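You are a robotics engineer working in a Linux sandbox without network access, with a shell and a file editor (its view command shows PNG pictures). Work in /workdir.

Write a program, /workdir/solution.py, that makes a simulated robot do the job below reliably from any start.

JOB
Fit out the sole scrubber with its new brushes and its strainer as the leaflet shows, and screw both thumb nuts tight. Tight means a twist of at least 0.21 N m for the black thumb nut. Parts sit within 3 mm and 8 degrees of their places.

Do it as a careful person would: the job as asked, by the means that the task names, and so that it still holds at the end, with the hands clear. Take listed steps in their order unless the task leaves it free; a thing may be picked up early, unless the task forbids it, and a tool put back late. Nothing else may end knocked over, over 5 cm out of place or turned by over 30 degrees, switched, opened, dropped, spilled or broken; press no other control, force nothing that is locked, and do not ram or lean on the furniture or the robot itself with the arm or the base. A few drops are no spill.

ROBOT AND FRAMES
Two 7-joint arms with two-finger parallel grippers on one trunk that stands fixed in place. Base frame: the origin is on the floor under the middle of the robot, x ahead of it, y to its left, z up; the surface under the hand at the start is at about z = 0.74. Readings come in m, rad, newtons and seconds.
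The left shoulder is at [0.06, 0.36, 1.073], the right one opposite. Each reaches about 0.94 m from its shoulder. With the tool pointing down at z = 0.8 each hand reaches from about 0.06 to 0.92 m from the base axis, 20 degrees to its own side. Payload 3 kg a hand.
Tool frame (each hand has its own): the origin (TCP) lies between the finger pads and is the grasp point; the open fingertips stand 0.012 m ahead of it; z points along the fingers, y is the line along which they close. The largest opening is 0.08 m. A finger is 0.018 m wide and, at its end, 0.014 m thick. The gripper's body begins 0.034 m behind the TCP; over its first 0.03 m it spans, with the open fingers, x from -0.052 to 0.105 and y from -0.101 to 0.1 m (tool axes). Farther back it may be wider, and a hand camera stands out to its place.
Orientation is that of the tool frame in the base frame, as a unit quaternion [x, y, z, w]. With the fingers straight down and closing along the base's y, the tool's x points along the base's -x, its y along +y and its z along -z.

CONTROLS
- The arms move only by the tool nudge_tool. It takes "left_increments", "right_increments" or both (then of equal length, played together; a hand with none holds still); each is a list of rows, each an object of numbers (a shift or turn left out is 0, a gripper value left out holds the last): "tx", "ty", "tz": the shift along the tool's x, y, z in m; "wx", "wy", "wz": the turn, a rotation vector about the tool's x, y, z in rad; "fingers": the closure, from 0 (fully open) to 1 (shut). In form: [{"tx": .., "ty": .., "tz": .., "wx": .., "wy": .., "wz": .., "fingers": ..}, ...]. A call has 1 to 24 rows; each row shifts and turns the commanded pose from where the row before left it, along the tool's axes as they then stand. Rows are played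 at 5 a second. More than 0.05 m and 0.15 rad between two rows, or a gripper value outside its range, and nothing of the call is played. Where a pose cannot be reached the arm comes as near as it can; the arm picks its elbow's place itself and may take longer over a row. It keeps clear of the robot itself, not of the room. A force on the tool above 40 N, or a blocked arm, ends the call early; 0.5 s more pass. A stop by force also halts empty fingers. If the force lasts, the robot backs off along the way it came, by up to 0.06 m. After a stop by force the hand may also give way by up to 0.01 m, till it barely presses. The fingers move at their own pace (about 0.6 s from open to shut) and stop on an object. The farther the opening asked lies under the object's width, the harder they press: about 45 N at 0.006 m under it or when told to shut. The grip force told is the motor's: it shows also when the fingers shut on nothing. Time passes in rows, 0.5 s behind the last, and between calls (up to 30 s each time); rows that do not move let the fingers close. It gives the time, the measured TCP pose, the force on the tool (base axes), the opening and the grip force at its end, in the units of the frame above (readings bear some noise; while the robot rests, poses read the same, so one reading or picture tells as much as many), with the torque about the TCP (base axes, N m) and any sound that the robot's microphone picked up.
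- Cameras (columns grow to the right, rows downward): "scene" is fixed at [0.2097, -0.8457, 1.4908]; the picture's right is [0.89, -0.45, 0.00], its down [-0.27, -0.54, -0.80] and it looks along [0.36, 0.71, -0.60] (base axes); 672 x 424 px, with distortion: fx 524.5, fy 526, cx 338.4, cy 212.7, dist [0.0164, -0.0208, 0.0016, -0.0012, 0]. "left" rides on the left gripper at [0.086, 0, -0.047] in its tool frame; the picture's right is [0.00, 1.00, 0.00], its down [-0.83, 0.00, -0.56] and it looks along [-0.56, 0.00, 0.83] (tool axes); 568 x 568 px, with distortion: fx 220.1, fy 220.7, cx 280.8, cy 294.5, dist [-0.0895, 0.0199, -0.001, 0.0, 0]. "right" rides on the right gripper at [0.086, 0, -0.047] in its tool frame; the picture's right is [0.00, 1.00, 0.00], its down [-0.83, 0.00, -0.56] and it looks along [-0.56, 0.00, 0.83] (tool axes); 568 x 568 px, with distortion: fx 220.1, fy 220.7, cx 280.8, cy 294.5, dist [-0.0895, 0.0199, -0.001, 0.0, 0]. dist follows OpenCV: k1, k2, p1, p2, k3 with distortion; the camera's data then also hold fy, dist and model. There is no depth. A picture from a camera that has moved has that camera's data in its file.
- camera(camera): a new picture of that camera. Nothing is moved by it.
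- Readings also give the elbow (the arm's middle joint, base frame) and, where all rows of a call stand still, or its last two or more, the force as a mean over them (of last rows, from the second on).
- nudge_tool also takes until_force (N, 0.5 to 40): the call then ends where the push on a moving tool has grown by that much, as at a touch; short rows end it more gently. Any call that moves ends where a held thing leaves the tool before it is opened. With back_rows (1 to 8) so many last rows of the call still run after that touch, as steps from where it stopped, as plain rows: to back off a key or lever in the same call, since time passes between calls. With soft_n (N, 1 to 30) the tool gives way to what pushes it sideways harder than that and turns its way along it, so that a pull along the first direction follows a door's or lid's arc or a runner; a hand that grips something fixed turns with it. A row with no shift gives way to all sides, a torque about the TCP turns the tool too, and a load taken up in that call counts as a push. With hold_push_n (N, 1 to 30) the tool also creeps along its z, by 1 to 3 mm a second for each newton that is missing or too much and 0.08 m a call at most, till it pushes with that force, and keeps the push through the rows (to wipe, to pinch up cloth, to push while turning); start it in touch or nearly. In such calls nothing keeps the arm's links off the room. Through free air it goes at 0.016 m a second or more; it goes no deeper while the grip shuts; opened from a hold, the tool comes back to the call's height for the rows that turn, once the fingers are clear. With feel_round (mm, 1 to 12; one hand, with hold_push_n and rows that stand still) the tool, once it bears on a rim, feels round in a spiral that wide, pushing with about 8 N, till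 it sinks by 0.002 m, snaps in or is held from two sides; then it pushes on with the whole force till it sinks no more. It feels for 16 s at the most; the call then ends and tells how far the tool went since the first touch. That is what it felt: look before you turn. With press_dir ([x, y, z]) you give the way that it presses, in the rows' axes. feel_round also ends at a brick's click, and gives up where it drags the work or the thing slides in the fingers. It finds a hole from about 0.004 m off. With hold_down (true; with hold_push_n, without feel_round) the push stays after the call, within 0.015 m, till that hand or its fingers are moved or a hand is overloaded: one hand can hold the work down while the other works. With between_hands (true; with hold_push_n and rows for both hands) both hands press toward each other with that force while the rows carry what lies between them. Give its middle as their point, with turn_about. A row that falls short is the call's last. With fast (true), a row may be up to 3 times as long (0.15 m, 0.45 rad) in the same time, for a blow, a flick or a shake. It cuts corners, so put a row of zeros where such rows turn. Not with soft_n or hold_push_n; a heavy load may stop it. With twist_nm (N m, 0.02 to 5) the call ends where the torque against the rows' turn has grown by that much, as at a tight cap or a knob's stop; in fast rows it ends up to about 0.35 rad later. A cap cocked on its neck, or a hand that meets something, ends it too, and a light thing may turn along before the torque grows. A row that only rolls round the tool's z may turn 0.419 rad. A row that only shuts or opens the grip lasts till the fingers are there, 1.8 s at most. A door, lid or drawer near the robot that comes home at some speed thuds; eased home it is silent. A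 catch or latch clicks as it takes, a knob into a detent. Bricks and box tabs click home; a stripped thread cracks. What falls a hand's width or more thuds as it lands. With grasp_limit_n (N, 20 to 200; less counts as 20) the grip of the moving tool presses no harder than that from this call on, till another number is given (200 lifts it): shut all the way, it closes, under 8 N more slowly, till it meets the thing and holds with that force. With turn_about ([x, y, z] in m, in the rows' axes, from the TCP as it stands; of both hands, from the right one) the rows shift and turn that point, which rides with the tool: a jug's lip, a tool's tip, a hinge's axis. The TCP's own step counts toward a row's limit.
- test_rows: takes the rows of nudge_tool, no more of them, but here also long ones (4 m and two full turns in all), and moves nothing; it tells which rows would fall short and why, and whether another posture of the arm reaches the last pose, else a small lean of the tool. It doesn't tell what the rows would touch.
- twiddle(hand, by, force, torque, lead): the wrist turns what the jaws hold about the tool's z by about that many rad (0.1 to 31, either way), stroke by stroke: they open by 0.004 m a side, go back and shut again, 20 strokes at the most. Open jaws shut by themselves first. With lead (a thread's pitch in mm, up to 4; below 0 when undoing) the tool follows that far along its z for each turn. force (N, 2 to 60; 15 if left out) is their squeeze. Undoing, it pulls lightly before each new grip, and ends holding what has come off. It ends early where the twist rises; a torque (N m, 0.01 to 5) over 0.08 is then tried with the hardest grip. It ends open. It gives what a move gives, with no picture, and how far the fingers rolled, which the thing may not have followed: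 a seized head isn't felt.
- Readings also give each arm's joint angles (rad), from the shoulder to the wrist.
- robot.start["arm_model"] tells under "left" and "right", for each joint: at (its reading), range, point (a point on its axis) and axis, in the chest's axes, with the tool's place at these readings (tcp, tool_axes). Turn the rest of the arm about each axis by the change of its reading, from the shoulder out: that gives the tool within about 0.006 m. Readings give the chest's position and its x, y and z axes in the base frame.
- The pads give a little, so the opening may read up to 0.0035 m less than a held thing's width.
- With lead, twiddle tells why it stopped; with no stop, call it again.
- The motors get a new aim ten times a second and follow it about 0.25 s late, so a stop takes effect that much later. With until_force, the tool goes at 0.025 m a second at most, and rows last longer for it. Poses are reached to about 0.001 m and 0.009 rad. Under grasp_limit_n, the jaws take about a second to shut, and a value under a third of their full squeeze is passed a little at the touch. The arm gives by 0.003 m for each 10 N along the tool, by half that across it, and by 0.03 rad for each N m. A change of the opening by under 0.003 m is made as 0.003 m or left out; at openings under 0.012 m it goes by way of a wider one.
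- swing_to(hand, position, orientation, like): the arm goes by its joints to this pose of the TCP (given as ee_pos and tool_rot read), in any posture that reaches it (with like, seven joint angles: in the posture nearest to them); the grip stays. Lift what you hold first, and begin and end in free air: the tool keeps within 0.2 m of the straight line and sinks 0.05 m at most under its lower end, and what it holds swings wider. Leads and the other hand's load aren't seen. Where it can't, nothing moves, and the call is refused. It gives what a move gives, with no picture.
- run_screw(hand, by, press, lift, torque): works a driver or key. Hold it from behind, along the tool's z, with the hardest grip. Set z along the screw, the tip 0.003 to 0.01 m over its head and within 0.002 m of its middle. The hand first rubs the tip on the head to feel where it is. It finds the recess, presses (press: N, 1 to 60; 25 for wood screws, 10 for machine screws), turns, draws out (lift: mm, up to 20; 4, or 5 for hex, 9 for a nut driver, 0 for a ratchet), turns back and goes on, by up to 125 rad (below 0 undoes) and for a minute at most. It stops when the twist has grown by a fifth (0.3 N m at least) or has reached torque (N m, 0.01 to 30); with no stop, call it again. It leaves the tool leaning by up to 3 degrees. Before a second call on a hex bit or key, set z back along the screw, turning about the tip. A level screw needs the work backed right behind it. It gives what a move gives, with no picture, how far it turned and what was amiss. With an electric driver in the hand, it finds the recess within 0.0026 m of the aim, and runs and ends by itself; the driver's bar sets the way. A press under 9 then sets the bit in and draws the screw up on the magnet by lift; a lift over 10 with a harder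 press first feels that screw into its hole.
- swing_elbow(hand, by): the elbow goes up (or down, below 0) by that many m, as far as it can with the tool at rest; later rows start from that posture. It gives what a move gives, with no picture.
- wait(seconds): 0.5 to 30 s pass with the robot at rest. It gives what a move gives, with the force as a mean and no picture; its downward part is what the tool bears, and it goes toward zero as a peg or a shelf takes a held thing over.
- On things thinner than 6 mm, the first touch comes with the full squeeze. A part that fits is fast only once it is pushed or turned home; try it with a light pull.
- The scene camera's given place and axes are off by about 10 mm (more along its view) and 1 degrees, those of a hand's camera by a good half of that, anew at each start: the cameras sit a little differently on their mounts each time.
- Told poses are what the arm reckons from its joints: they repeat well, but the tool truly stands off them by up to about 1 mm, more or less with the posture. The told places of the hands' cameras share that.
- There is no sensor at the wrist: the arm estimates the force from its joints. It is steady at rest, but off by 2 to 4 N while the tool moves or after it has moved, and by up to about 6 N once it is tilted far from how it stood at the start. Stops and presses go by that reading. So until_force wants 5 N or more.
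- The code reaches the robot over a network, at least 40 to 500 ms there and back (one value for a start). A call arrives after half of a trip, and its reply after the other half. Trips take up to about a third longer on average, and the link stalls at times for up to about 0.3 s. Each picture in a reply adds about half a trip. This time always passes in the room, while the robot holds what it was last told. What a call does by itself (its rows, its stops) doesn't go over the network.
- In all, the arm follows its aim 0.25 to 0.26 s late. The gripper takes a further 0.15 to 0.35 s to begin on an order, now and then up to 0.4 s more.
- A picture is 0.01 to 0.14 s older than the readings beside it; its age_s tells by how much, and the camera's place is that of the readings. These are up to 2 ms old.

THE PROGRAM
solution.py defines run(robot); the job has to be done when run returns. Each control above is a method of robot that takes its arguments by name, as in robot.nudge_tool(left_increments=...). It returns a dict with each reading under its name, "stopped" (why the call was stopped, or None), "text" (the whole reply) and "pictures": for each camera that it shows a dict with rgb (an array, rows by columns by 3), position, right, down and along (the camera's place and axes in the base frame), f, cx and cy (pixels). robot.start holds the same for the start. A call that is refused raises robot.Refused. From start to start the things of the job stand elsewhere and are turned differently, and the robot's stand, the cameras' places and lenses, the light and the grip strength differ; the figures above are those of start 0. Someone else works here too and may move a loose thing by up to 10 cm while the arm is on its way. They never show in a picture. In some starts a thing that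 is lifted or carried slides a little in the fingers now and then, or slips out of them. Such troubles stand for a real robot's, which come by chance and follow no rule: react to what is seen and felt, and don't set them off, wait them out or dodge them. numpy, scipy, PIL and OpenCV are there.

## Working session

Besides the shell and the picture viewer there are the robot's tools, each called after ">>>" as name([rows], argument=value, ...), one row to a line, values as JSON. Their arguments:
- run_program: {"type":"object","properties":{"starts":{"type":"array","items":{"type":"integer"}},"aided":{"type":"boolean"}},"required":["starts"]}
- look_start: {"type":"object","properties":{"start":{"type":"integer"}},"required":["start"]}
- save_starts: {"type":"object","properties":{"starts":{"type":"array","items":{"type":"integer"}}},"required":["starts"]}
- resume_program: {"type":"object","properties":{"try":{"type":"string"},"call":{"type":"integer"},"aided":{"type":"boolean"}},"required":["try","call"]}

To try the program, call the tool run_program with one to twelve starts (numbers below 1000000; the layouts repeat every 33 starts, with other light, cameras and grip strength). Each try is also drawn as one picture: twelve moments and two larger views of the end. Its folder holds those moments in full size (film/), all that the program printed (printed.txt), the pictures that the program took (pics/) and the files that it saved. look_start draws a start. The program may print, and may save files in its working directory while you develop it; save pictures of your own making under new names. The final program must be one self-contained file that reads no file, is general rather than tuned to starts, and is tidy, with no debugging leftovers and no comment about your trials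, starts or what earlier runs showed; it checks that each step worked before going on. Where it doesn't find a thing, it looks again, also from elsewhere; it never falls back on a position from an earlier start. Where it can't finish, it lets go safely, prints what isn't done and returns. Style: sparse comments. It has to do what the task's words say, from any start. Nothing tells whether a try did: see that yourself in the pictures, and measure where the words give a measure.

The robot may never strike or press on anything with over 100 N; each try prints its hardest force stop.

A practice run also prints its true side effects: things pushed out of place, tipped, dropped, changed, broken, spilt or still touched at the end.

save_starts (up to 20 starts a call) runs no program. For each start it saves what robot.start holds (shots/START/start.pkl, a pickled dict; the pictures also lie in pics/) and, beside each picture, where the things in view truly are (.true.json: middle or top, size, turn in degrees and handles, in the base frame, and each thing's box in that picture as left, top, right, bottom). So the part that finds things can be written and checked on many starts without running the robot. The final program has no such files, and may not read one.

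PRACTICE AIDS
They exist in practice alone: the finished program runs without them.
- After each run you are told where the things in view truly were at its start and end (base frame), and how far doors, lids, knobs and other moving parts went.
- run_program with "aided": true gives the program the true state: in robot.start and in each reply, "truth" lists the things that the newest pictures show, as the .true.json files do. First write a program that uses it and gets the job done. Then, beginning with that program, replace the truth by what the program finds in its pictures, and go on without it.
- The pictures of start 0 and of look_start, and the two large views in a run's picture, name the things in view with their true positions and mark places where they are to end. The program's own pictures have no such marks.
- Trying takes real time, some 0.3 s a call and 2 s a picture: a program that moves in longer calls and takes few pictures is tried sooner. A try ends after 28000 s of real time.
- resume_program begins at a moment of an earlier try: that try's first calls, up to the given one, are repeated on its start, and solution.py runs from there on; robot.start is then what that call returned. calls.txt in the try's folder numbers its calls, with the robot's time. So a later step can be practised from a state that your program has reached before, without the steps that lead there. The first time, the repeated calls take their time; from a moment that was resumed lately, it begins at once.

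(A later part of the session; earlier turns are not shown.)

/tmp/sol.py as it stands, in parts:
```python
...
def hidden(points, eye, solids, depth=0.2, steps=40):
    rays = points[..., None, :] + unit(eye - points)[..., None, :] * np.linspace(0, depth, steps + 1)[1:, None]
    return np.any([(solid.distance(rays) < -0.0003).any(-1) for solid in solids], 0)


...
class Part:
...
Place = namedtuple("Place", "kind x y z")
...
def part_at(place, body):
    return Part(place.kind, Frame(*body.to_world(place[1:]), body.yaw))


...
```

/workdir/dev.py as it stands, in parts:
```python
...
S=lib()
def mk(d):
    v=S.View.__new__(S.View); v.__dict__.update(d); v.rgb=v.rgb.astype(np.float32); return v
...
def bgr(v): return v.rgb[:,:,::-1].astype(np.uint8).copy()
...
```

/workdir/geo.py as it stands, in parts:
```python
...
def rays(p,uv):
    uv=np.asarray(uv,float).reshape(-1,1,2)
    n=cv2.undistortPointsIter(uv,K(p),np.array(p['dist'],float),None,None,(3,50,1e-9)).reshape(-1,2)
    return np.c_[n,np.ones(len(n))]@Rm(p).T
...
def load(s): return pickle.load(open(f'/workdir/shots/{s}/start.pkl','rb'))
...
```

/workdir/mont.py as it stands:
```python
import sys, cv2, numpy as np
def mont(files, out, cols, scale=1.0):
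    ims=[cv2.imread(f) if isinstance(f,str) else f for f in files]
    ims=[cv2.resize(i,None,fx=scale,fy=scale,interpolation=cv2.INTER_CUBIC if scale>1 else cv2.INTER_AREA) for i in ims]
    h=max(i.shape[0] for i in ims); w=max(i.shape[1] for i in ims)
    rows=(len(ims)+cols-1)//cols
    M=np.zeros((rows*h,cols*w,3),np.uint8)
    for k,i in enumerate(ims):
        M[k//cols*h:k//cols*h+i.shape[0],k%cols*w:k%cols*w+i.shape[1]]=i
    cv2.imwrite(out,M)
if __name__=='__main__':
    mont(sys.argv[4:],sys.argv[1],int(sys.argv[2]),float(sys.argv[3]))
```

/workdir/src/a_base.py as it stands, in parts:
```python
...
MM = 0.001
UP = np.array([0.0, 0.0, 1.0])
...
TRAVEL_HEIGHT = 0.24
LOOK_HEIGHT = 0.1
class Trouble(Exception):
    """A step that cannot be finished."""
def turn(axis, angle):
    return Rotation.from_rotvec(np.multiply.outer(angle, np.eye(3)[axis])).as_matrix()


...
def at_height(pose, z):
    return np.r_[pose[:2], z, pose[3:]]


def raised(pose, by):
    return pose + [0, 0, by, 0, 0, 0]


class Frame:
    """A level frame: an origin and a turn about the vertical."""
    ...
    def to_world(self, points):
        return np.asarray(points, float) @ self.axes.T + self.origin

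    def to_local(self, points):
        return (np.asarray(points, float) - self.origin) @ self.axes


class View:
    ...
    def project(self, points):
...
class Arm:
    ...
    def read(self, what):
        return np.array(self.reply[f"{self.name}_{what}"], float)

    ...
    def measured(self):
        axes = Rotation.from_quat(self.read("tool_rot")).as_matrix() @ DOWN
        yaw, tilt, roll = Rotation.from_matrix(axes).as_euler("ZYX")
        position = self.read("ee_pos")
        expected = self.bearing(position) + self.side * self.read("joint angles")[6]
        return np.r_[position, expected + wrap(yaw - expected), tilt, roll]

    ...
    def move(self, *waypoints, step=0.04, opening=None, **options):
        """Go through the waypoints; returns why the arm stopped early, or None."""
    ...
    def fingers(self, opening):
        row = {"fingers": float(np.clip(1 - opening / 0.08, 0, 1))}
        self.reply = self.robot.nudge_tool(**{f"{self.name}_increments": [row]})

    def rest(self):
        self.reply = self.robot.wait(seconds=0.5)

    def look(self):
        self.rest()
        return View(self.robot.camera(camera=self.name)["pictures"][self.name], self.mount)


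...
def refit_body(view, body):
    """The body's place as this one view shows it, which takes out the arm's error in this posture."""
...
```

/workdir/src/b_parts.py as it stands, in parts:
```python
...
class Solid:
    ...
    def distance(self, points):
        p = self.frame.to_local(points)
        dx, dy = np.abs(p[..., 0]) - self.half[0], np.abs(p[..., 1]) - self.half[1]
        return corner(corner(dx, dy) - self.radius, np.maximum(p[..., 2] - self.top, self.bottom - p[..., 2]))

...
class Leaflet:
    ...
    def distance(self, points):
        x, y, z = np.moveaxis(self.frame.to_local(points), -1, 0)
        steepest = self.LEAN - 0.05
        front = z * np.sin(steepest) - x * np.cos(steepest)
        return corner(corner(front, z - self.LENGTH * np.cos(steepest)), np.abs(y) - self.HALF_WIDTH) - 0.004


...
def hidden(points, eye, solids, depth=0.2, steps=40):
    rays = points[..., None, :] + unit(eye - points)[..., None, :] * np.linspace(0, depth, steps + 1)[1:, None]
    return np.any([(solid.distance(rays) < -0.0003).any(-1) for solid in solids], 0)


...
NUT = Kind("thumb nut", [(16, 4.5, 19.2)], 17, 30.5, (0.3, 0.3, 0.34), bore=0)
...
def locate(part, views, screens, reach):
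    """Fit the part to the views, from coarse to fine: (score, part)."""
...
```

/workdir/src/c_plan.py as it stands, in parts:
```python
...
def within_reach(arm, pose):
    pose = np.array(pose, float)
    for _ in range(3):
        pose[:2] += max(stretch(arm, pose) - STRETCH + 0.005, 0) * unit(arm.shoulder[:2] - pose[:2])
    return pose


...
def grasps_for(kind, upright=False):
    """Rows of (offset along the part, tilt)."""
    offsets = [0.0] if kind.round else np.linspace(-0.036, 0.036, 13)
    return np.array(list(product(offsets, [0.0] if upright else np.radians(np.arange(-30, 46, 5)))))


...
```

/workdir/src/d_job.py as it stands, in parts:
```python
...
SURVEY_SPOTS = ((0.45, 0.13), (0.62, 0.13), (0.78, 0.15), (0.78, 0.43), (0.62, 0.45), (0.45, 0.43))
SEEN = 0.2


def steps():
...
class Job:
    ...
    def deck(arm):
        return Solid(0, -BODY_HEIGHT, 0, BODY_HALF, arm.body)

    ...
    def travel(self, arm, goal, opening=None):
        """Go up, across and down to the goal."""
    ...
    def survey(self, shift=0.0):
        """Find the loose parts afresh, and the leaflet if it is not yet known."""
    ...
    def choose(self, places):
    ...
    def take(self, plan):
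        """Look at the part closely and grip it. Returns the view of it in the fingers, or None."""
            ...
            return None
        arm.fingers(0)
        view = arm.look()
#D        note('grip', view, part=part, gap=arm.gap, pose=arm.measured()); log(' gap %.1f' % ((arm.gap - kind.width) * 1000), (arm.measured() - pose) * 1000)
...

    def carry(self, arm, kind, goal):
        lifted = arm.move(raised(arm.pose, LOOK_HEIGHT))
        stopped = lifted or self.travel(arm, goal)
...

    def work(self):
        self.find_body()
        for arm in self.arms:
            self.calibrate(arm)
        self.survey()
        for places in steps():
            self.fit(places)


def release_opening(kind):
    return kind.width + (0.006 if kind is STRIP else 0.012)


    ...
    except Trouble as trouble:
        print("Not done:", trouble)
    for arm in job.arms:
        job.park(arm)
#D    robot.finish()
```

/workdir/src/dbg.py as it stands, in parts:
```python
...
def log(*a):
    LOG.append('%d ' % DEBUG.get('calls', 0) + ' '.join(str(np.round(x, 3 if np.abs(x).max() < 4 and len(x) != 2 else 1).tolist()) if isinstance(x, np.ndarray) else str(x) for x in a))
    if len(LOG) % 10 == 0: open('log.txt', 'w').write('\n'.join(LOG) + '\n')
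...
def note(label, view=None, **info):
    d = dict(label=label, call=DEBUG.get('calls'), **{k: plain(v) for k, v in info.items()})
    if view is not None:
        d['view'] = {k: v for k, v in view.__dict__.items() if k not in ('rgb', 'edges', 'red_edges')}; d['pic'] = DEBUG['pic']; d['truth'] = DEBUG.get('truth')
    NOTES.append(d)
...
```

```bash
cd /workdir && cat src/dbg.py build.py dev.py; for s in 3 0 29 15; do echo == $s; cat runs/010_start$s/log.txt | head -70; done
```

```text
import pickle
DEBUG = {}
NOTES = []
np.set_printoptions(precision=3, suppress=True, linewidth=200)
LOG = []
def log(*a):
    LOG.append('%d ' % DEBUG.get('calls', 0) + ' '.join(str(np.round(x, 3 if np.abs(x).max() < 4 and len(x) != 2 else 1).tolist()) if isinstance(x, np.ndarray) else str(x) for x in a))
    if len(LOG) % 10 == 0: open('log.txt', 'w').write('\n'.join(LOG) + '\n')
def plain(x):
    if isinstance(x, Frame): return ('Frame', *x.origin, x.yaw)
    if isinstance(x, Part): return ('Part', x.kind.name, plain(x.frame))
    if isinstance(x, Place): return ('Place', x.kind.name, *x[1:])
    if isinstance(x, Job): return dict(loose=[plain(p) for p in x.loose], leaflet=plain(x.leaflet.frame), bodies=[plain(a.body) for a in x.arms], mounts=[a.mount for a in x.arms])
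    return x
def note(label, view=None, **info):
    d = dict(label=label, call=DEBUG.get('calls'), **{k: plain(v) for k, v in info.items()})
    if view is not None:
        d['view'] = {k: v for k, v in view.__dict__.items() if k not in ('rgb', 'edges', 'red_edges')}; d['pic'] = DEBUG['pic']; d['truth'] = DEBUG.get('truth')
    NOTES.append(d)
class Spy:
    def __init__(self, robot):
        self.r, self.start, self.Refused = robot, robot.start, robot.Refused; DEBUG['calls'] = 0
    def __getattr__(self, name):
        def call(**k):
            rep = getattr(self.r, name)(**k); DEBUG['calls'] += 1
            if name == 'camera': DEBUG['pic'] = '%03d_%s' % (DEBUG['calls'], k['camera']); DEBUG['truth'] = rep.get('truth')
            for key in rep:
                if 'sound' in key or 'heard' in key: log('  SOUND', rep[key])
            if rep.get('stopped') and 'changed by as much' not in rep['stopped'] and name != 'twiddle': log('  STOP', rep['stopped'])
            return rep
        return call
    def finish(self):
        open('log.txt', 'w').write('\n'.join(LOG) + '\n'); pickle.dump(NOTES, open('notes.pkl', 'wb'))
import sys,glob,re
def build(debug):
    src=''.join(open(f).read() for f in sorted(glob.glob('/workdir/src/[a-z]_*.py')))
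    if debug: return re.sub(r'(?m)^#D','',src)+open('/workdir/src/dbg.py').read()
    return re.sub(r'(?m)^#D.*\n','',src)
if __name__=='__main__':
    s=build('final' not in sys.argv); compile(s,'solution.py','exec'); open('/workdir/solution.py','w').write(s); print(len(s.splitlines()),'lines')
import sys,pickle,glob,json,importlib.util,numpy as np,cv2
from mont import mont
def lib(*names):
    from build import build; src=build(True)
    open('/tmp/sol.py','w').write(src)
    spec=importlib.util.spec_from_file_location('sol','/tmp/sol.py'); m=importlib.util.module_from_spec(spec); spec.loader.exec_module(m); return m
S=lib()
def mk(d):
    v=S.View.__new__(S.View); v.__dict__.update(d); v.rgb=v.rgb.astype(np.float32); return v
def data(run):
    D=pickle.load(open(run+'/data.pkl','rb'))
    for n in('left','right'):
        for k in('cal','survey'): D[n][k]=[mk(d) for d in D[n][k]]
    return D
def bgr(v): return v.rgb[:,:,::-1].astype(np.uint8).copy()
def truth(s):
    T={}
    for c in('scene','left','right'):
        for t in json.load(open(f'/workdir/shots/{s%33}/pics/000_{c}.true.json'))['things']: T[(t['name'],*t['centre'])]=t
    return list(T.values())
def ortho(v,c,z,half=0.04,res=0.0005):
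    g=np.arange(-half,half,res); X,Y=np.meshgrid(c[0]-g,c[1]-g,indexing='ij')
    return S.sample(v.rgb,v.project(np.stack([X,Y,np.full_like(X,z)],-1)))
NM={'splash disc':S.DISC,'black brush ring':S.BLACK_RING,'blue brush ring':S.BLUE_RING,'white brush ring':S.WHITE_RING,'orange spacer':S.SPACER,'clamp flange':S.FLANGE,'red strip brush':S.STRIP,'drain strainer':S.STRAINER}
np.set_printoptions(precision=3,suppress=True,linewidth=200)
== 3
20 cal left [2.0, 5.1, -6.9, 3.3, 3.2, -8.7] [0.617, 0.101, 0.79] 0.003 True
40 cal right [0.1, 1.7, 2.7, 3.4, 9.5, -9.1] [0.615, 0.099, 0.79] 0.0026 True
77 survey 19 of 19
77 strainer right 8.6 [0.905, -0.259, 0.766, 0.175, -0.349, 0.0] [0.557, 0.099, 0.807, 0.175, -0.349, 0.0] Place
81  look 0.41 [-1.3, -0.5]
86  gap -13.0 [-0.2, 0.4, -1.019, 0.417, -0.663, -2.459]
125 survey 19 of 19
125 strainer no plan
162 survey 19 of 19
162 strainer no plan
199 survey 19 of 19
199 strainer no plan
== 0
20 cal left [8.3, 7.4, 3.5, -0.7, 5.3, -9.8] [0.664, 0.0, 0.79] 0.0068 True
40 cal right [-0.3, 5.1, -3.2, 1.2, 7.4, 3.7] [0.666, -0.0, 0.79] -0.0027 True
77 survey 19 of 19
77 strainer left 11.1 [0.827, 0.109, 0.765, -1.396, -0.175, -0.0] [0.606, 0.0, 0.805, -0.175, -0.175, -0.0] Place
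80  look 0.39 [-2.4, -0.6]
85  gap -13.0 [-0.3, -0.8, -0.959, 0.975, -1.107, 2.773]
124 survey 19 of 19
124 strainer left 7.3 [0.796, 0.153, 0.766, -1.92, -0.175, -0.0] [0.606, 0.0, 0.805, -0.175, -0.175, -0.0] Place
128  look 0.29 [-1.5, 0.0]
133  gap -0.6 [-0.1, 1.2, -0.261, 2.138, -1.321, 2.885]
137  body [-0.9, 0.3] -0.0006 gap -0.6
141  in True [-0.3, 0.2, 9.0, 0.3, 1.5, -0.9] [-1.9, -0.5, 2.7]
148  seated 0.30 [0.7, -0.8]
185 survey 18 of 19
185 strainer no plan
222 survey 18 of 19
222 strainer no plan
== 29
20 cal left [-0.2, -2.1, -2.8, 9.7, -7.7, 3.7] [0.616, -0.048, 0.79] 0.0049 True
40 cal right [0.9, 1.2, 4.2, 4.9, 12.8, -5.0] [0.615, -0.05, 0.79] -0.0016 True
77 survey 19 of 19
77 strainer left 10.8 [0.791, 0.012, 0.765, -1.222, -0.175, -0.0] [0.558, -0.049, 0.805, -0.175, -0.175, -0.0] Place
80  look 0.37 [-1.0, -0.1]
85  gap -0.1 [0.5, 1.0, -0.056, 1.689, 0.076, -2.629]
89  body [-1.6, -0.8] 0.0004 gap -0.1
93  in True [-0.1, 0.4, 8.4, -0.8, -4.5, -0.4] [-1.9, 1.3, 0.7]
100  seated 0.32 [2.3, -0.4]
137 survey 18 of 19
137 strainer no plan
174 survey 18 of 19
174 strainer no plan
211 survey 18 of 19
211 strainer no plan
== 15
20 cal left [0.2, 7.5, 8.0, -0.6, 3.5, -7.9] [0.615, 0.049, 0.79] -0.0046 True
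40 cal right [-0.1, -1.7, 9.8, -4.6, 5.2, -7.6] [0.614, 0.05, 0.79] 0.0023 True
77 survey 19 of 19
77 strainer left 8.0 [0.814, 0.057, 0.766, -0.524, -0.175, -0.0] [0.557, 0.049, 0.806, -0.175, -0.175, -0.0] Place
80  look 0.45 [2.1, -1.5]
85  gap -0.3 [0.1, -0.1, -0.397, 1.87, 1.593, 1.675]
89  body [0.0, -0.1] -0.0017 gap -0.3
93  in True [-0.0, 0.2, -0.9, -2.5, -4.6, -2.0] [0.9, -0.8, -0.5]
100  seated 0.28 [0.0, 0.3]
100 red strip brush left 3.0 [0.856, 0.497, 0.774, -0.14, -0.349, -0.0] [0.599, 0.074, 0.814, -0.005, -0.349, -0.0] Place
103  look 0.56 [-0.8, -0.7]
108  gap -1.1 [-0.7, 0.6, -0.5, 6.3, 4.4, -2.4]
112  body [-0.2, -0.1] -0.0015 gap -1.1
116  in True [-0.913, -0.295, -1.471, 3.631, 1.346, 2.463] [-0.6, 1.2, 0.1]
123  seated 0.05 [1.8, -0.4]
123 red strip brush right 10.2 [0.746, -0.084, 0.774, 0.469, -0.349, 0.0] [0.599, 0.025, 0.814, 0.002, -0.349, 0.0] Place
127  look 0.57 [-0.4, 0.7]
132  gap -1.1 [0.3, -1.2, -0.6, 0.9, 0.5, 6.2]
136  body [-0.1, 0.1] 0.0005 gap -1.1
140  in True [-1.3, -0.2, -1.1, -3.6, -0.6, 4.2] [2.7, -1.5, 0.6]
147  seated 0.10 [1.6, -0.2]
147 splash disc right 0.0 [0.497, -0.107, 0.757, 0.175, 0.0, 0.0] [0.635, -0.032, 0.889, 0.175, 0.0, 0.0] Place
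150  look 0.65 [-0.2, 0.0]
155  gap 0.2 [0.2, -0.2, 1.1, -1.5, -0.1, -6.0]
159  body [-0.3, -0.0] -0.0003 gap 0.2
162  in False [0.272, -0.045, 0.61, -1.967, 0.0, 0.0] [0.7, 0.0, 1.4]
169  seated 0.08 [0.0, 0.0]
169 splash disc left 0.5 [0.624, 0.25, 0.758, -1.047, -0.087, -0.0] [0.635, 0.131, 0.889, -0.175, -0.087, -0.0] Place
173  look 0.62 [-0.4, -0.9]
178  gap -24.6 [0.1, -0.6, 0.3, -4.1, -0.4, 1.9]
217 survey 15 of 15
217 splash disc left 0.1 [0.712, 0.273, 0.757, 0.349, 0.0, 0.0] [0.635, 0.131, 0.889, -0.175, 0.0, -0.0] Place
221  look 0.65 [0.1, -0.6]
226  gap -0.3 [0.4, 0.2, -0.1, 4.1, 3.8, 2.3]
230  body [-0.2, 0.1] 0.0004 gap -0.3
233  in False [0.367, -0.029, 0.384, -2.073, 1.816, -2.169] [0.8, 1.2, -0.3]
240  seated 0.09 [0.5, -0.6]
240 black ring left 0.0 [0.481, 0.199, 0.754, -0.175, 0.0, -0.0] [0.635, 0.131, 0.889, -0.175, 0.0, -0.0] Place
243  look 0.45 [0.3, -0.9]
248  gap -0.8 [1.4, -0.0, 0.51, -0.707, 2.343, 1.583]
```

```bash
cd /workdir && ls runs/010_start29 runs/010_start29/pics | head -80; cat mont.py; cat t8.py; sed -n 80,105p runs/010_start29/calls.txt | cut -c1-400
```

```text
runs/010_start29:
calls.txt
film
film.png
log.txt
notes.pkl
pics
printed.txt
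solution.py

runs/010_start29/pics:
000_left.json
000_left.png
000_right.json
000_right.png
000_scene.json
000_scene.png
005_left.json
005_left.png
008_left.json
008_left.png
012_left.json
012_left.png
016_left.json
016_left.png
020_left.json
020_left.png
030_right.json
030_right.png
034_right.json
034_right.png
037_right.json
037_right.png
041_right.json
041_right.png
045_right.json
045_right.png
054_right.json
054_right.png
057_right.json
057_right.png
061_right.json
061_right.png
064_right.json
064_right.png
068_right.json
068_right.png
071_right.json
071_right.png
076_left.json
076_left.png
080_left.json
080_left.png
083_left.json
083_left.png
087_left.json
087_left.png
090_left.json
090_left.png
094_left.json
094_left.png
098_left.json
098_left.png
104_left.json
104_left.png
109_left.json
109_left.png
116_left.json
116_left.png
122_left.json
122_left.png
125_left.json
125_left.png
129_left.json
129_left.png
132_left.json
132_left.png
135_left.json
135_left.png
139_left.json
import sys, cv2, numpy as np
def mont(files, out, cols, scale=1.0):
    ims=[cv2.imread(f) if isinstance(f,str) else f for f in files]
    ims=[cv2.resize(i,None,fx=scale,fy=scale,interpolation=cv2.INTER_CUBIC if scale>1 else cv2.INTER_AREA) for i in ims]
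    h=max(i.shape[0] for i in ims); w=max(i.shape[1] for i in ims)
    rows=(len(ims)+cols-1)//cols
    M=np.zeros((rows*h,cols*w,3),np.uint8)
    for k,i in enumerate(ims):
        M[k//cols*h:k//cols*h+i.shape[0],k%cols*w:k%cols*w+i.shape[1]]=i
    cv2.imwrite(out,M)
if __name__=='__main__':
    mont(sys.argv[4:],sys.argv[1],int(sys.argv[2]),float(sys.argv[3]))
from t7 import *
ims=[]
for n,k in [('strip',S.STRIP),('disc',S.DISC),('black',S.BLACK_RING),('blue',S.BLUE_RING),('white',S.WHITE_RING),('spacer',S.SPACER),('flange',S.FLANGE),('nut',S.NUT),('strainer',S.STRAINER)]:
    vs=[V(f'{n}{i}',m) for i in range(3)]; c=vs[1].tcp
    p=S.Part(k,S.Frame(c[0],c[1],0.74,np.radians(35)))
    R=[S.locate(p,[v],[deck],0.012) for v in vs]
    print(n,' | '.join('%.2f %s'%(sc,np.round((q.frame.origin-c)[:2]*1000,1)) for sc,q in R))
    for i in (0,1): ims.append(draw(vs[i],R[0][1],*((50,3) if k.round else (75,2))))
mont(ims,'v/a.png',6)
80 126.8 s camera
81 128.3 s nudge_tool
82 132.5 s nudge_tool
83 133.5 s nudge_tool
84 134.6 s wait
85 134.6 s camera
86 136.2 s nudge_tool
87 140.0 s nudge_tool
88 141.0 s wait
89 141.1 s camera
90 142.3 s nudge_tool
91 147.7 s nudge_tool
92 151.5 s nudge_tool
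93 152.6 s wait
94 153.6 s wait
95 153.7 s camera
96 154.7 s nudge_tool
97 156.5 s nudge_tool
98 157.8 s nudge_tool
99 158.9 s wait
100 159.0 s camera
101 161.2 s nudge_tool
102 162.3 s wait
103 162.3 s camera
104 164.3 s nudge_tool
105 165.4 s wait
```

```bash
cd /workdir && cat t7.py; ls runs/010_start29/pics | tail -60 | tr '\n' ' '; grep -c camera runs/010_start29/calls.txt; ls runs/010_start29/pics/*.png | wc -l; ls runs/010_start29/film; cat runs/010_start29/printed.txt
```

```text
from dev import *
def V(n,m=np.zeros(6),run='004'): return S.View(pickle.load(open(f'runs/{run}_start1/{n}.pkl','rb')),m)
try: m=np.load('m1.npy'); body=S.Frame(*m[6:]); m=m[:6]
except Exception:
    B=[V('B%02d'%i) for i in range(12)]
    m,body,good=S.calibrate(B,S.rough_body(B),0.79); np.save('m1.npy',np.r_[m,body.origin,body.yaw]); print(m,body.origin,good)
deck=S.Solid(0,-0.05,0,S.BODY_HALF,body)
def draw(v,p,half=70,k=4):
    c=v.project(p.frame.origin+0.01*S.UP); 
    M=np.array([[k,0,k*(half-c[0])],[0,k,k*(half-c[1])]]); im=cv2.warpAffine(bgr(v),M,(2*half*k,2*half*k),flags=cv2.INTER_CUBIC)
    sh=~S.hidden(p.kind.points,p.frame.to_local(v.at),p.kind.solids,0.03,12)
    for u in v.project(p.frame.to_world(p.kind.points[sh])): cv2.circle(im,tuple(np.round(M@np.r_[u,1]).astype(int).tolist()),2,(0,255,0),-1)
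    return im
if __name__=='__main__':
    ims=[]
    t=[t for t in truth(1) if 'strip' in t['name'] and t['centre'][1]<0][0]; print(t)
    p=S.Part(S.STRIP,S.Frame(*t['centre'][:2],0.74,np.radians(t['yaw']-90)))
    for i in range(3):
        v=V(f'strip{i}',m); sc,q=S.locate(p,[v],[deck],0.01); print(sc,q.frame.origin*1000,q.frame.yaw,v.tcp); ims.append(draw(v,p,105,3))
    mont(ims,'v/a.png',3)
147_right.json 147_right.png 150_right.json 150_right.png 153_right.json 153_right.png 157_right.json 157_right.png 160_right.json 160_right.png 163_right.json 163_right.png 167_right.json 167_right.png 170_right.json 170_right.png 173_right.json 173_right.png 176_right.json 176_right.png 180_right.json 180_right.png 183_right.json 183_right.png 188_left.json 188_left.png 191_left.json 191_left.png 194_left.json 194_left.png 197_left.json 197_left.png 201_left.json 201_left.png 204_left.json 204_left.png 208_left.json 208_left.png 211_left.json 211_left.png 214_left.json 214_left.png 217_left.json 217_left.png 221_left.json 221_left.png 224_left.json 224_left.png 228_right.json 228_right.png 231_right.json 231_right.png 235_right.json 235_right.png 238_right.json 238_right.png 241_right.json 241_right.png 244_right.json 244_right.png 63
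66
00_0s.png
01_17s.png
02_38s.png
03_65s.png
04_86s.png
05_105s.png
06_133s.png
07_156s.png
08_184s.png
09_234s.png
10_275s.png
11_311s.png
Not done: a strainer could not be fitted
```

```bash
cd /workdir && cat >> dev.py <<'EOF'
import os
KINDS={k.name:k for k in S.KIT}
def unplain(x):
    if isinstance(x,tuple) and x and x[0]=='Frame': return S.Frame(*x[1:])
    if isinstance(x,tuple) and x and x[0]=='Part': return S.Part(KINDS[x[1]],unplain(x[2]))
    if isinstance(x,tuple) and x and x[0]=='Place': return S.Place(KINDS[x[1]],*x[2:])
    return x
class N(dict):
    def __getattr__(s,k):
        if k=='v':
            if '_v' not in s: s['_v']=mk(dict(s['view'],rgb=cv2.imread(s['file'])[:,:,::-1]))
            return s['_v']
        return unplain(s[k])
def notes(run):
    run=run if run.startswith('runs') else 'runs/'+run
    calls=[int(l.split()[0]) for l in open(run+'/calls.txt') if l.strip().endswith('camera')]
    pics=sorted((f for f in glob.glob(run+'/pics/*.png') if not os.path.basename(f).startswith('000')),key=lambda f:int(os.path.basename(f).split('_')[0]))
    out=[]
    for n in pickle.load(open(run+'/notes.pkl','rb')):
        n=N(n); n['run']=run
        if 'pic' in n: n['file']=pics[calls.index(int(n['pic'].split('_')[0]))]
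        out.append(n)
    return out
def crop(v,point,half=70,k=4,pts=None,text=None):
    c=v.project(point)
    M=np.array([[k,0,k*(half-c[0])],[0,k,k*(half-c[1])]]); im=cv2.warpAffine(bgr(v),M,(int(2*half*k),int(2*half*k)),flags=cv2.INTER_CUBIC)
    if pts is not None:
        for u in v.project(pts): cv2.circle(im,tuple(np.round(M@np.r_[u,1]).astype(int).tolist()),1,(0,255,0),-1)
    if text: cv2.putText(im,text,(4,16),0,0.5,(0,255,255),1)
    return im
def outline(v,p):
    sh=~S.hidden(p.kind.points,p.frame.to_local(v.at),p.kind.solids,0.03,12)
    return p.frame.to_world(p.kind.points[sh])
EOF
cat > a1.py <<'EOF'
from dev import *
ims=[]
for r in ('010_start29','010_start0'):
    ns=[n for n in notes(r) if 'pic' in n][-5:]
    for n in ns:
        if n.label=='pick': ims.append(crop(n.v,n.part.frame.origin+0.01*S.UP,35,5.5,outline(n.v,n.part),n.label))
        elif n.label=='done': p=S.part_at(n.place,n.body); ims.append(crop(n.v,p.frame.origin+0.01*S.UP,35,5.5,outline(n.v,p),n.label))
        else: ims.append(crop(n.v,n.v.tcp-0.01*S.UP,70,2.75,None,n.label))
mont(ims,'v/a.png',5)
EOF
python a1.py
```

```text
(no output)
```

View /workdir/v/a.png

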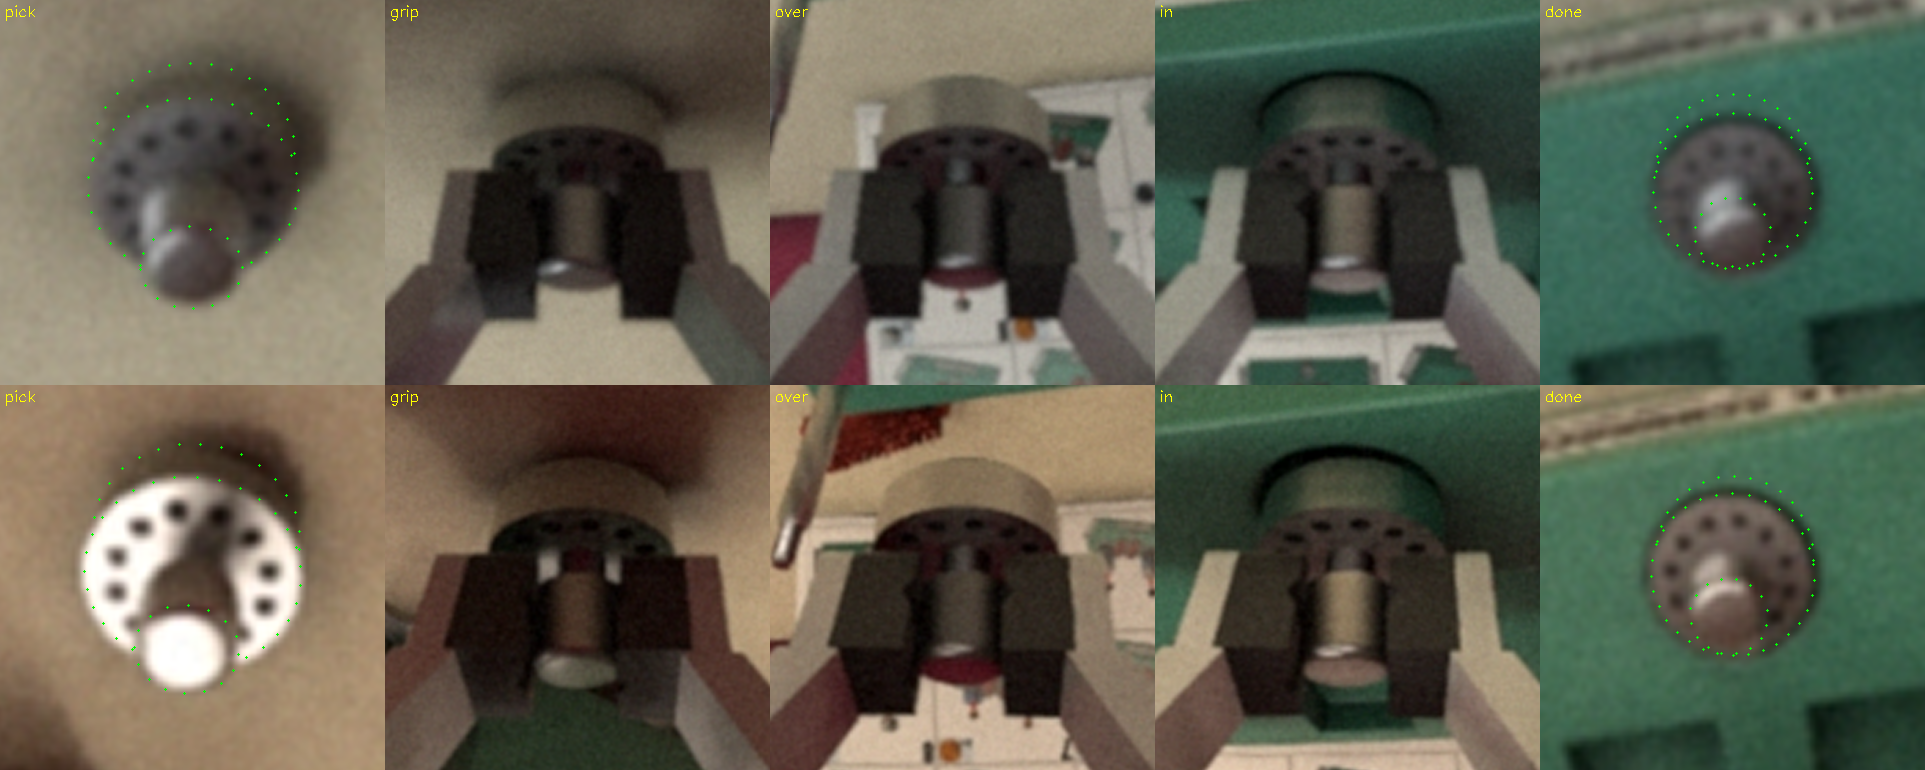

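```bash
cd /workdir && cat > a2.py <<'EOF'
from dev import *
for r in ('010_start3','010_start0','010_start15'):
    for n in notes(r):
        if n.label=='survey':
            j=n['job']; print(r,n['call'],[(p[1][:8],np.round(p[2][1:3],3).tolist()) for p in j['loose'] if p[1] in('strainer','splash disc')], np.round(j['leaflet'][1:],3))
ims=[]
for r in ('010_start3','010_start0'):
    ns=[n for n in notes(r) if 'pic' in n][:2]
    ims+=[bgr(n.v) for n in ns]
mont(ims,'v/a.png',4,0.8)
EOF
python a2.py
```

```text
010_start3 77 [('strainer', [0.905, -0.259]), ('splash d', [0.759, 0.051]), ('splash d', [0.52, 0.319])] [0.866 0.101 0.74  0.003]
010_start3 125 [('strainer', [0.935, -0.202]), ('splash d', [0.52, 0.319]), ('splash d', [0.759, 0.051])] [0.866 0.101 0.74  0.003]
010_start3 162 [('strainer', [0.936, -0.202]), ('splash d', [0.759, 0.05]), ('splash d', [0.52, 0.318])] [0.866 0.101 0.74  0.003]
010_start3 199 [('strainer', [0.934, -0.203]), ('splash d', [0.52, 0.318]), ('splash d', [0.759, 0.05])] [0.866 0.101 0.74  0.003]
010_start0 77 [('strainer', [0.827, 0.109]), ('splash d', [0.652, -0.458]), ('splash d', [0.474, 0.185])] [ 0.92  -0.014  0.74  -0.063]
010_start0 124 [('strainer', [0.796, 0.153]), ('splash d', [0.652, -0.458]), ('splash d', [0.474, 0.185])] [ 0.92  -0.014  0.74  -0.063]
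010_start0 185 [('splash d', [0.652, -0.458]), ('splash d', [0.474, 0.186])] [ 0.92  -0.014  0.74  -0.063]
010_start0 222 [('splash d', [0.652, -0.458]), ('splash d', [0.476, 0.186])] [ 0.92  -0.014  0.74  -0.063]Traceback (most recent call last):
  File "/workdir/a2.py", line 3, in <module>
    for n in notes(r):
             ~~~~~^^^
  File "/workdir/dev.py", line 44, in notes
    for n in pickle.load(open(run+'/notes.pkl','rb')):
                         ~~~~^^^^^^^^^^^^^^^^^^^^^^^
FileNotFoundError: [Errno 2] No such file or directory: 'runs/010_start15/notes.pkl'
```

View /workdir/v/a.png

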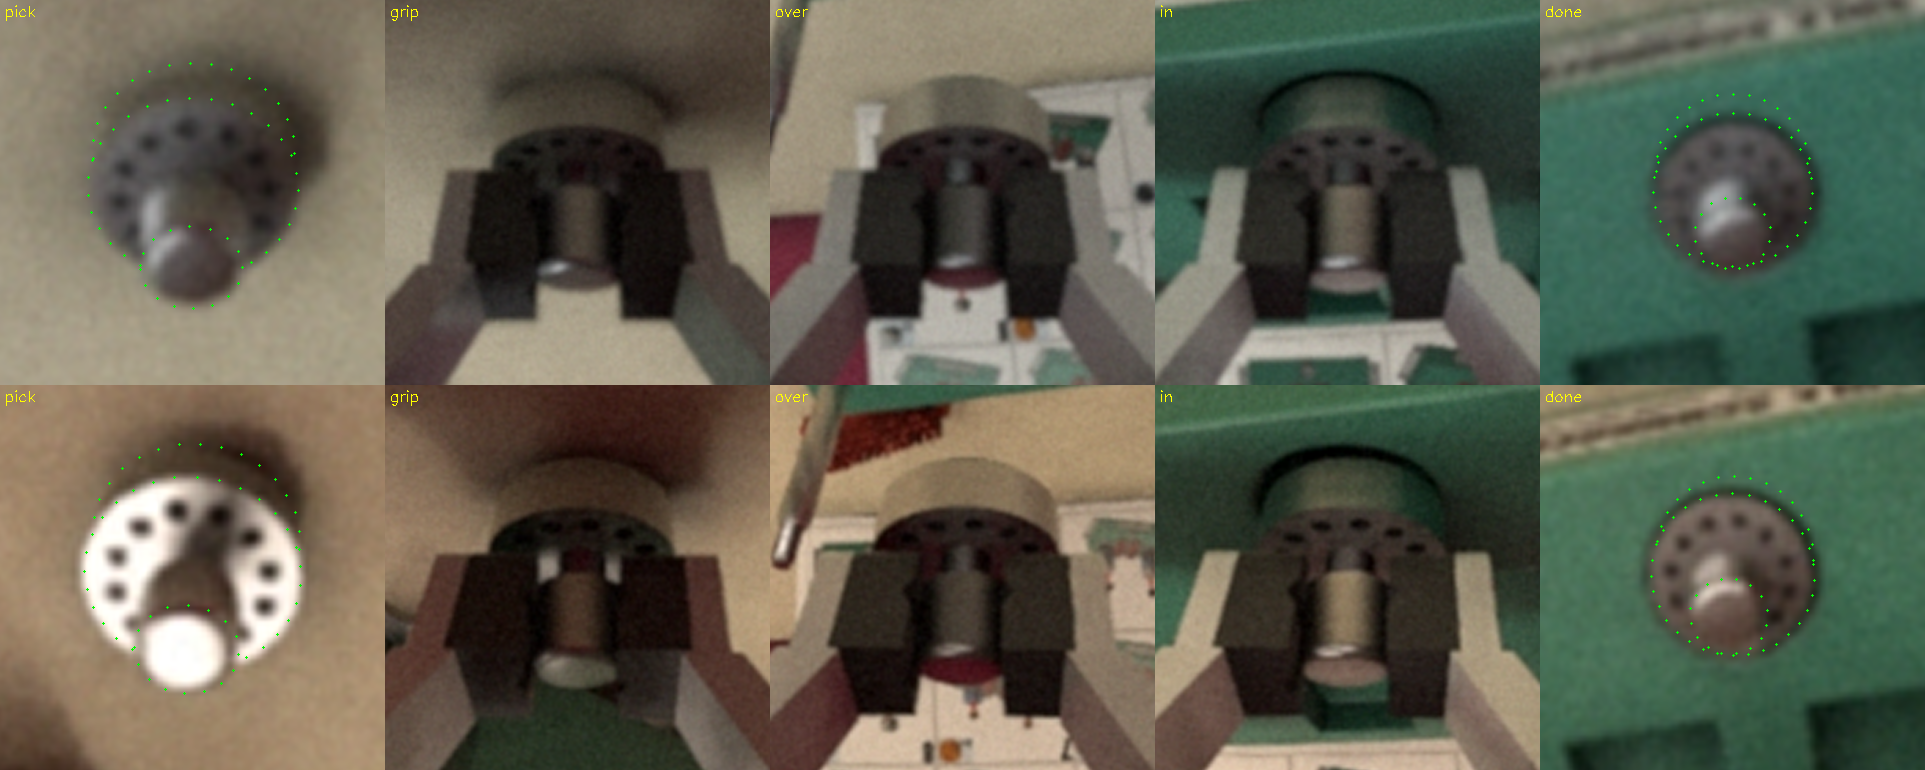

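```bash
cd /workdir && python - <<'EOF'
import re
p='src/b_parts.py'; s=open(p).read()
s=s.replace("return np.any([(solid.distance(rays) < -0.0003).any(-1) for solid in solids], 0)","return np.min([solid.distance(rays) for solid in solids] + [np.ones(rays.shape[:-1])], 0).min(-1) < -0.0003")
open(p,'w').write(s)
p='src/d_job.py'; s=open(p).read()
a=s.index("    def carry("); b=s.index("    def work(")
s=s[:a]+'''    def holds(self, arm, kind):
        return abs(arm.gap - kind.width) < 0.003

    def carry(self, arm, kind, goal):
        stopped = arm.move(raised(arm.pose, 0.03), step=0.015) or self.travel(arm, goal)
#D        if stopped or not self.holds(arm, kind): log(' carry stopped', stopped, arm.gap, arm.pose); note('lost', arm.look())
        return not stopped and self.holds(arm, kind)

    def lay_down(self, arm, kind, pose):
        if self.carry(arm, kind, raised(pose, 0.04)):
            arm.move(raised(pose, -0.008), step=0.004, until_force=6)
#D            log(' laid', (arm.measured() - pose) * 1000); note('laid', arm.look())
        arm.fingers(min(kind.width + 0.02, 0.08))
        arm.move(raised(arm.pose, LOOK_HEIGHT))

    def insert(self, arm, place, pose):
        """Lower the part into its place; where it meets a rim, try a little to the side."""
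        beyond = 0.004 * (place.z < 0 or place.kind is NUT)
        for x, y in PECKS:
            aim = pose + np.r_[turn(2, pose[3]) @ [x * MM, y * MM, 0], 0, 0, 0]
            if x or y:
                arm.move(raised(arm.pose, 0.005), at_height(aim, arm.pose[2] + 0.005), step=0.005)
            stopped = arm.move(raised(aim, -beyond), step=0.004, until_force=6)
            arm.rest()
#D            log(' in', (x, y), bool(stopped), (arm.measured() - pose) * 1000, arm.read('contact_force'))
#D            if not (x or y): note('in', arm.look())
            if not self.holds(arm, place.kind):
                return False
            if arm.measured()[2] < pose[2] + 0.003:
                return True
        return False

    def put(self, plan, gripped):
        arm, place, kind = plan.arm, plan.place, plan.part.kind
        over = within_reach(arm, at_height(plan.put, arm.table + TRAVEL_HEIGHT))
        if not self.carry(arm, kind, over):
            return False
        view = arm.look()
        body = refit_body(view, arm.body)
#D        note('over', view, gap=arm.gap, body=body); log(' body', (body.origin - arm.body.origin)[:2] * 1000, round(body.yaw - arm.body.yaw, 4), 'gap %.1f' % ((arm.gap - kind.width) * 1000))
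        pose = np.r_[body.to_world(arm.body.to_local(plan.put[:3])), plan.put[3] + body.yaw - arm.body.yaw, plan.put[4:]]
        if kind is NUT:
            pose[2] = body.origin[2] + 0.1377
        arm.move(at_height(pose, over[2] - 0.015 if place.z >= 0 else pose[2] + 0.03))
        if not self.insert(arm, place, pose):
            self.lay_down(arm, kind, plan.pick)
            return False
        if kind is NUT:
            done = self.screw(arm, pose)
        else:
            done = True
            arm.fingers(release_opening(kind))
        arm.move(at_height(arm.pose, over[2] - 0.03))
        self.travel(arm, over, opening=0.08)
        view = arm.look()
        score, seen = locate(part_at(place, body), [view], [self.deck(arm)] if place.z < 0 else [], 0.004)
#D        note('done', view, place=place, body=body); log(' seated %.2f' % score, (seen.frame.origin - part_at(place, body).frame.origin)[:2] * 1000)
        return done

    def screw(self, arm, pose):
        for _ in range(6):
            arm.reply = self.robot.twiddle(hand=arm.name, by=25, force=30, torque=0.3, lead=1.25)
            arm.pose = arm.measured()
#D            log(' twiddle', arm.reply['stopped'], arm.reply['fingers rolled'], (arm.pose - pose)[:3] * 1000, arm.read('wrist_torque'))
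            if arm.reply["stopped"] and "torque" in arm.reply["stopped"]:
                return True
        return False

    def fit(self, places):
        places, failures = list(places), 0
        while places:
            plan = self.choose(places)
#D            log(places[0].kind.name, *((plan.arm.name, '%.1f' % plan.cost, plan.pick, plan.put, type(plan.place).__name__) if plan else ('no plan',)))
            gripped = plan and self.take(plan)
            if gripped and isinstance(plan.place, Part):
                self.lay_down(plan.arm, plan.part.kind, plan.put)
                plan.part.frame = plan.place.frame
            elif gripped and self.put(plan, gripped):
                places.remove(plan.place)
                self.loose.remove(plan.part)
                self.fitted.append(plan.place)
            else:
                failures += 1 if plan else 2
                if failures > 4:
#D                    log('GIVE UP'); return
                    raise Trouble(f"a {places[0].kind.name} could not be fitted")
                self.survey(0.03 * (failures % 3 - 1))

'''+s[b:]
s=s.replace("SEEN = 0.2\n","SEEN = 0.2\nPECKS = ((0, 0), (1.5, 0), (-1.5, 0), (3, 0), (-3, 0), (0, 1.5), (0, -1.5), (4.5, 0), (-4.5, 0))\n")
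s=s.replace("""        arm.fingers(0)
        view = arm.look()""","""#D        note('open', arm.look(), part=part)
        arm.fingers(0)
        view = arm.look()""")
s=s.replace('''        print("Not done:", trouble)
''','''        print("Not done:", trouble)
#D    except Exception:
#D        import traceback; print(traceback.format_exc()[-600:])
''')
open(p,'w').write(s)
p='src/c_plan.py'; s=open(p).read()
s=s.replace("np.arange(-30, 46, 5)","np.arange(-30, 56, 5)")
open(p,'w').write(s)
p='src/dbg.py'; s=open(p).read()
s=s.replace("""            for key in rep:
                if 'sound' in key or 'heard' in key: log('  SOUND', rep[key])
""","""            for line in rep['text'].splitlines():
                if any(w in line.lower() for w in ('sound', 'heard', 'thud', 'click', 'microphone')): log('  SOUND', line[:200])
""")
open(p,'w').write(s)
EOF
python build.py
```

```text
1043 lines
```

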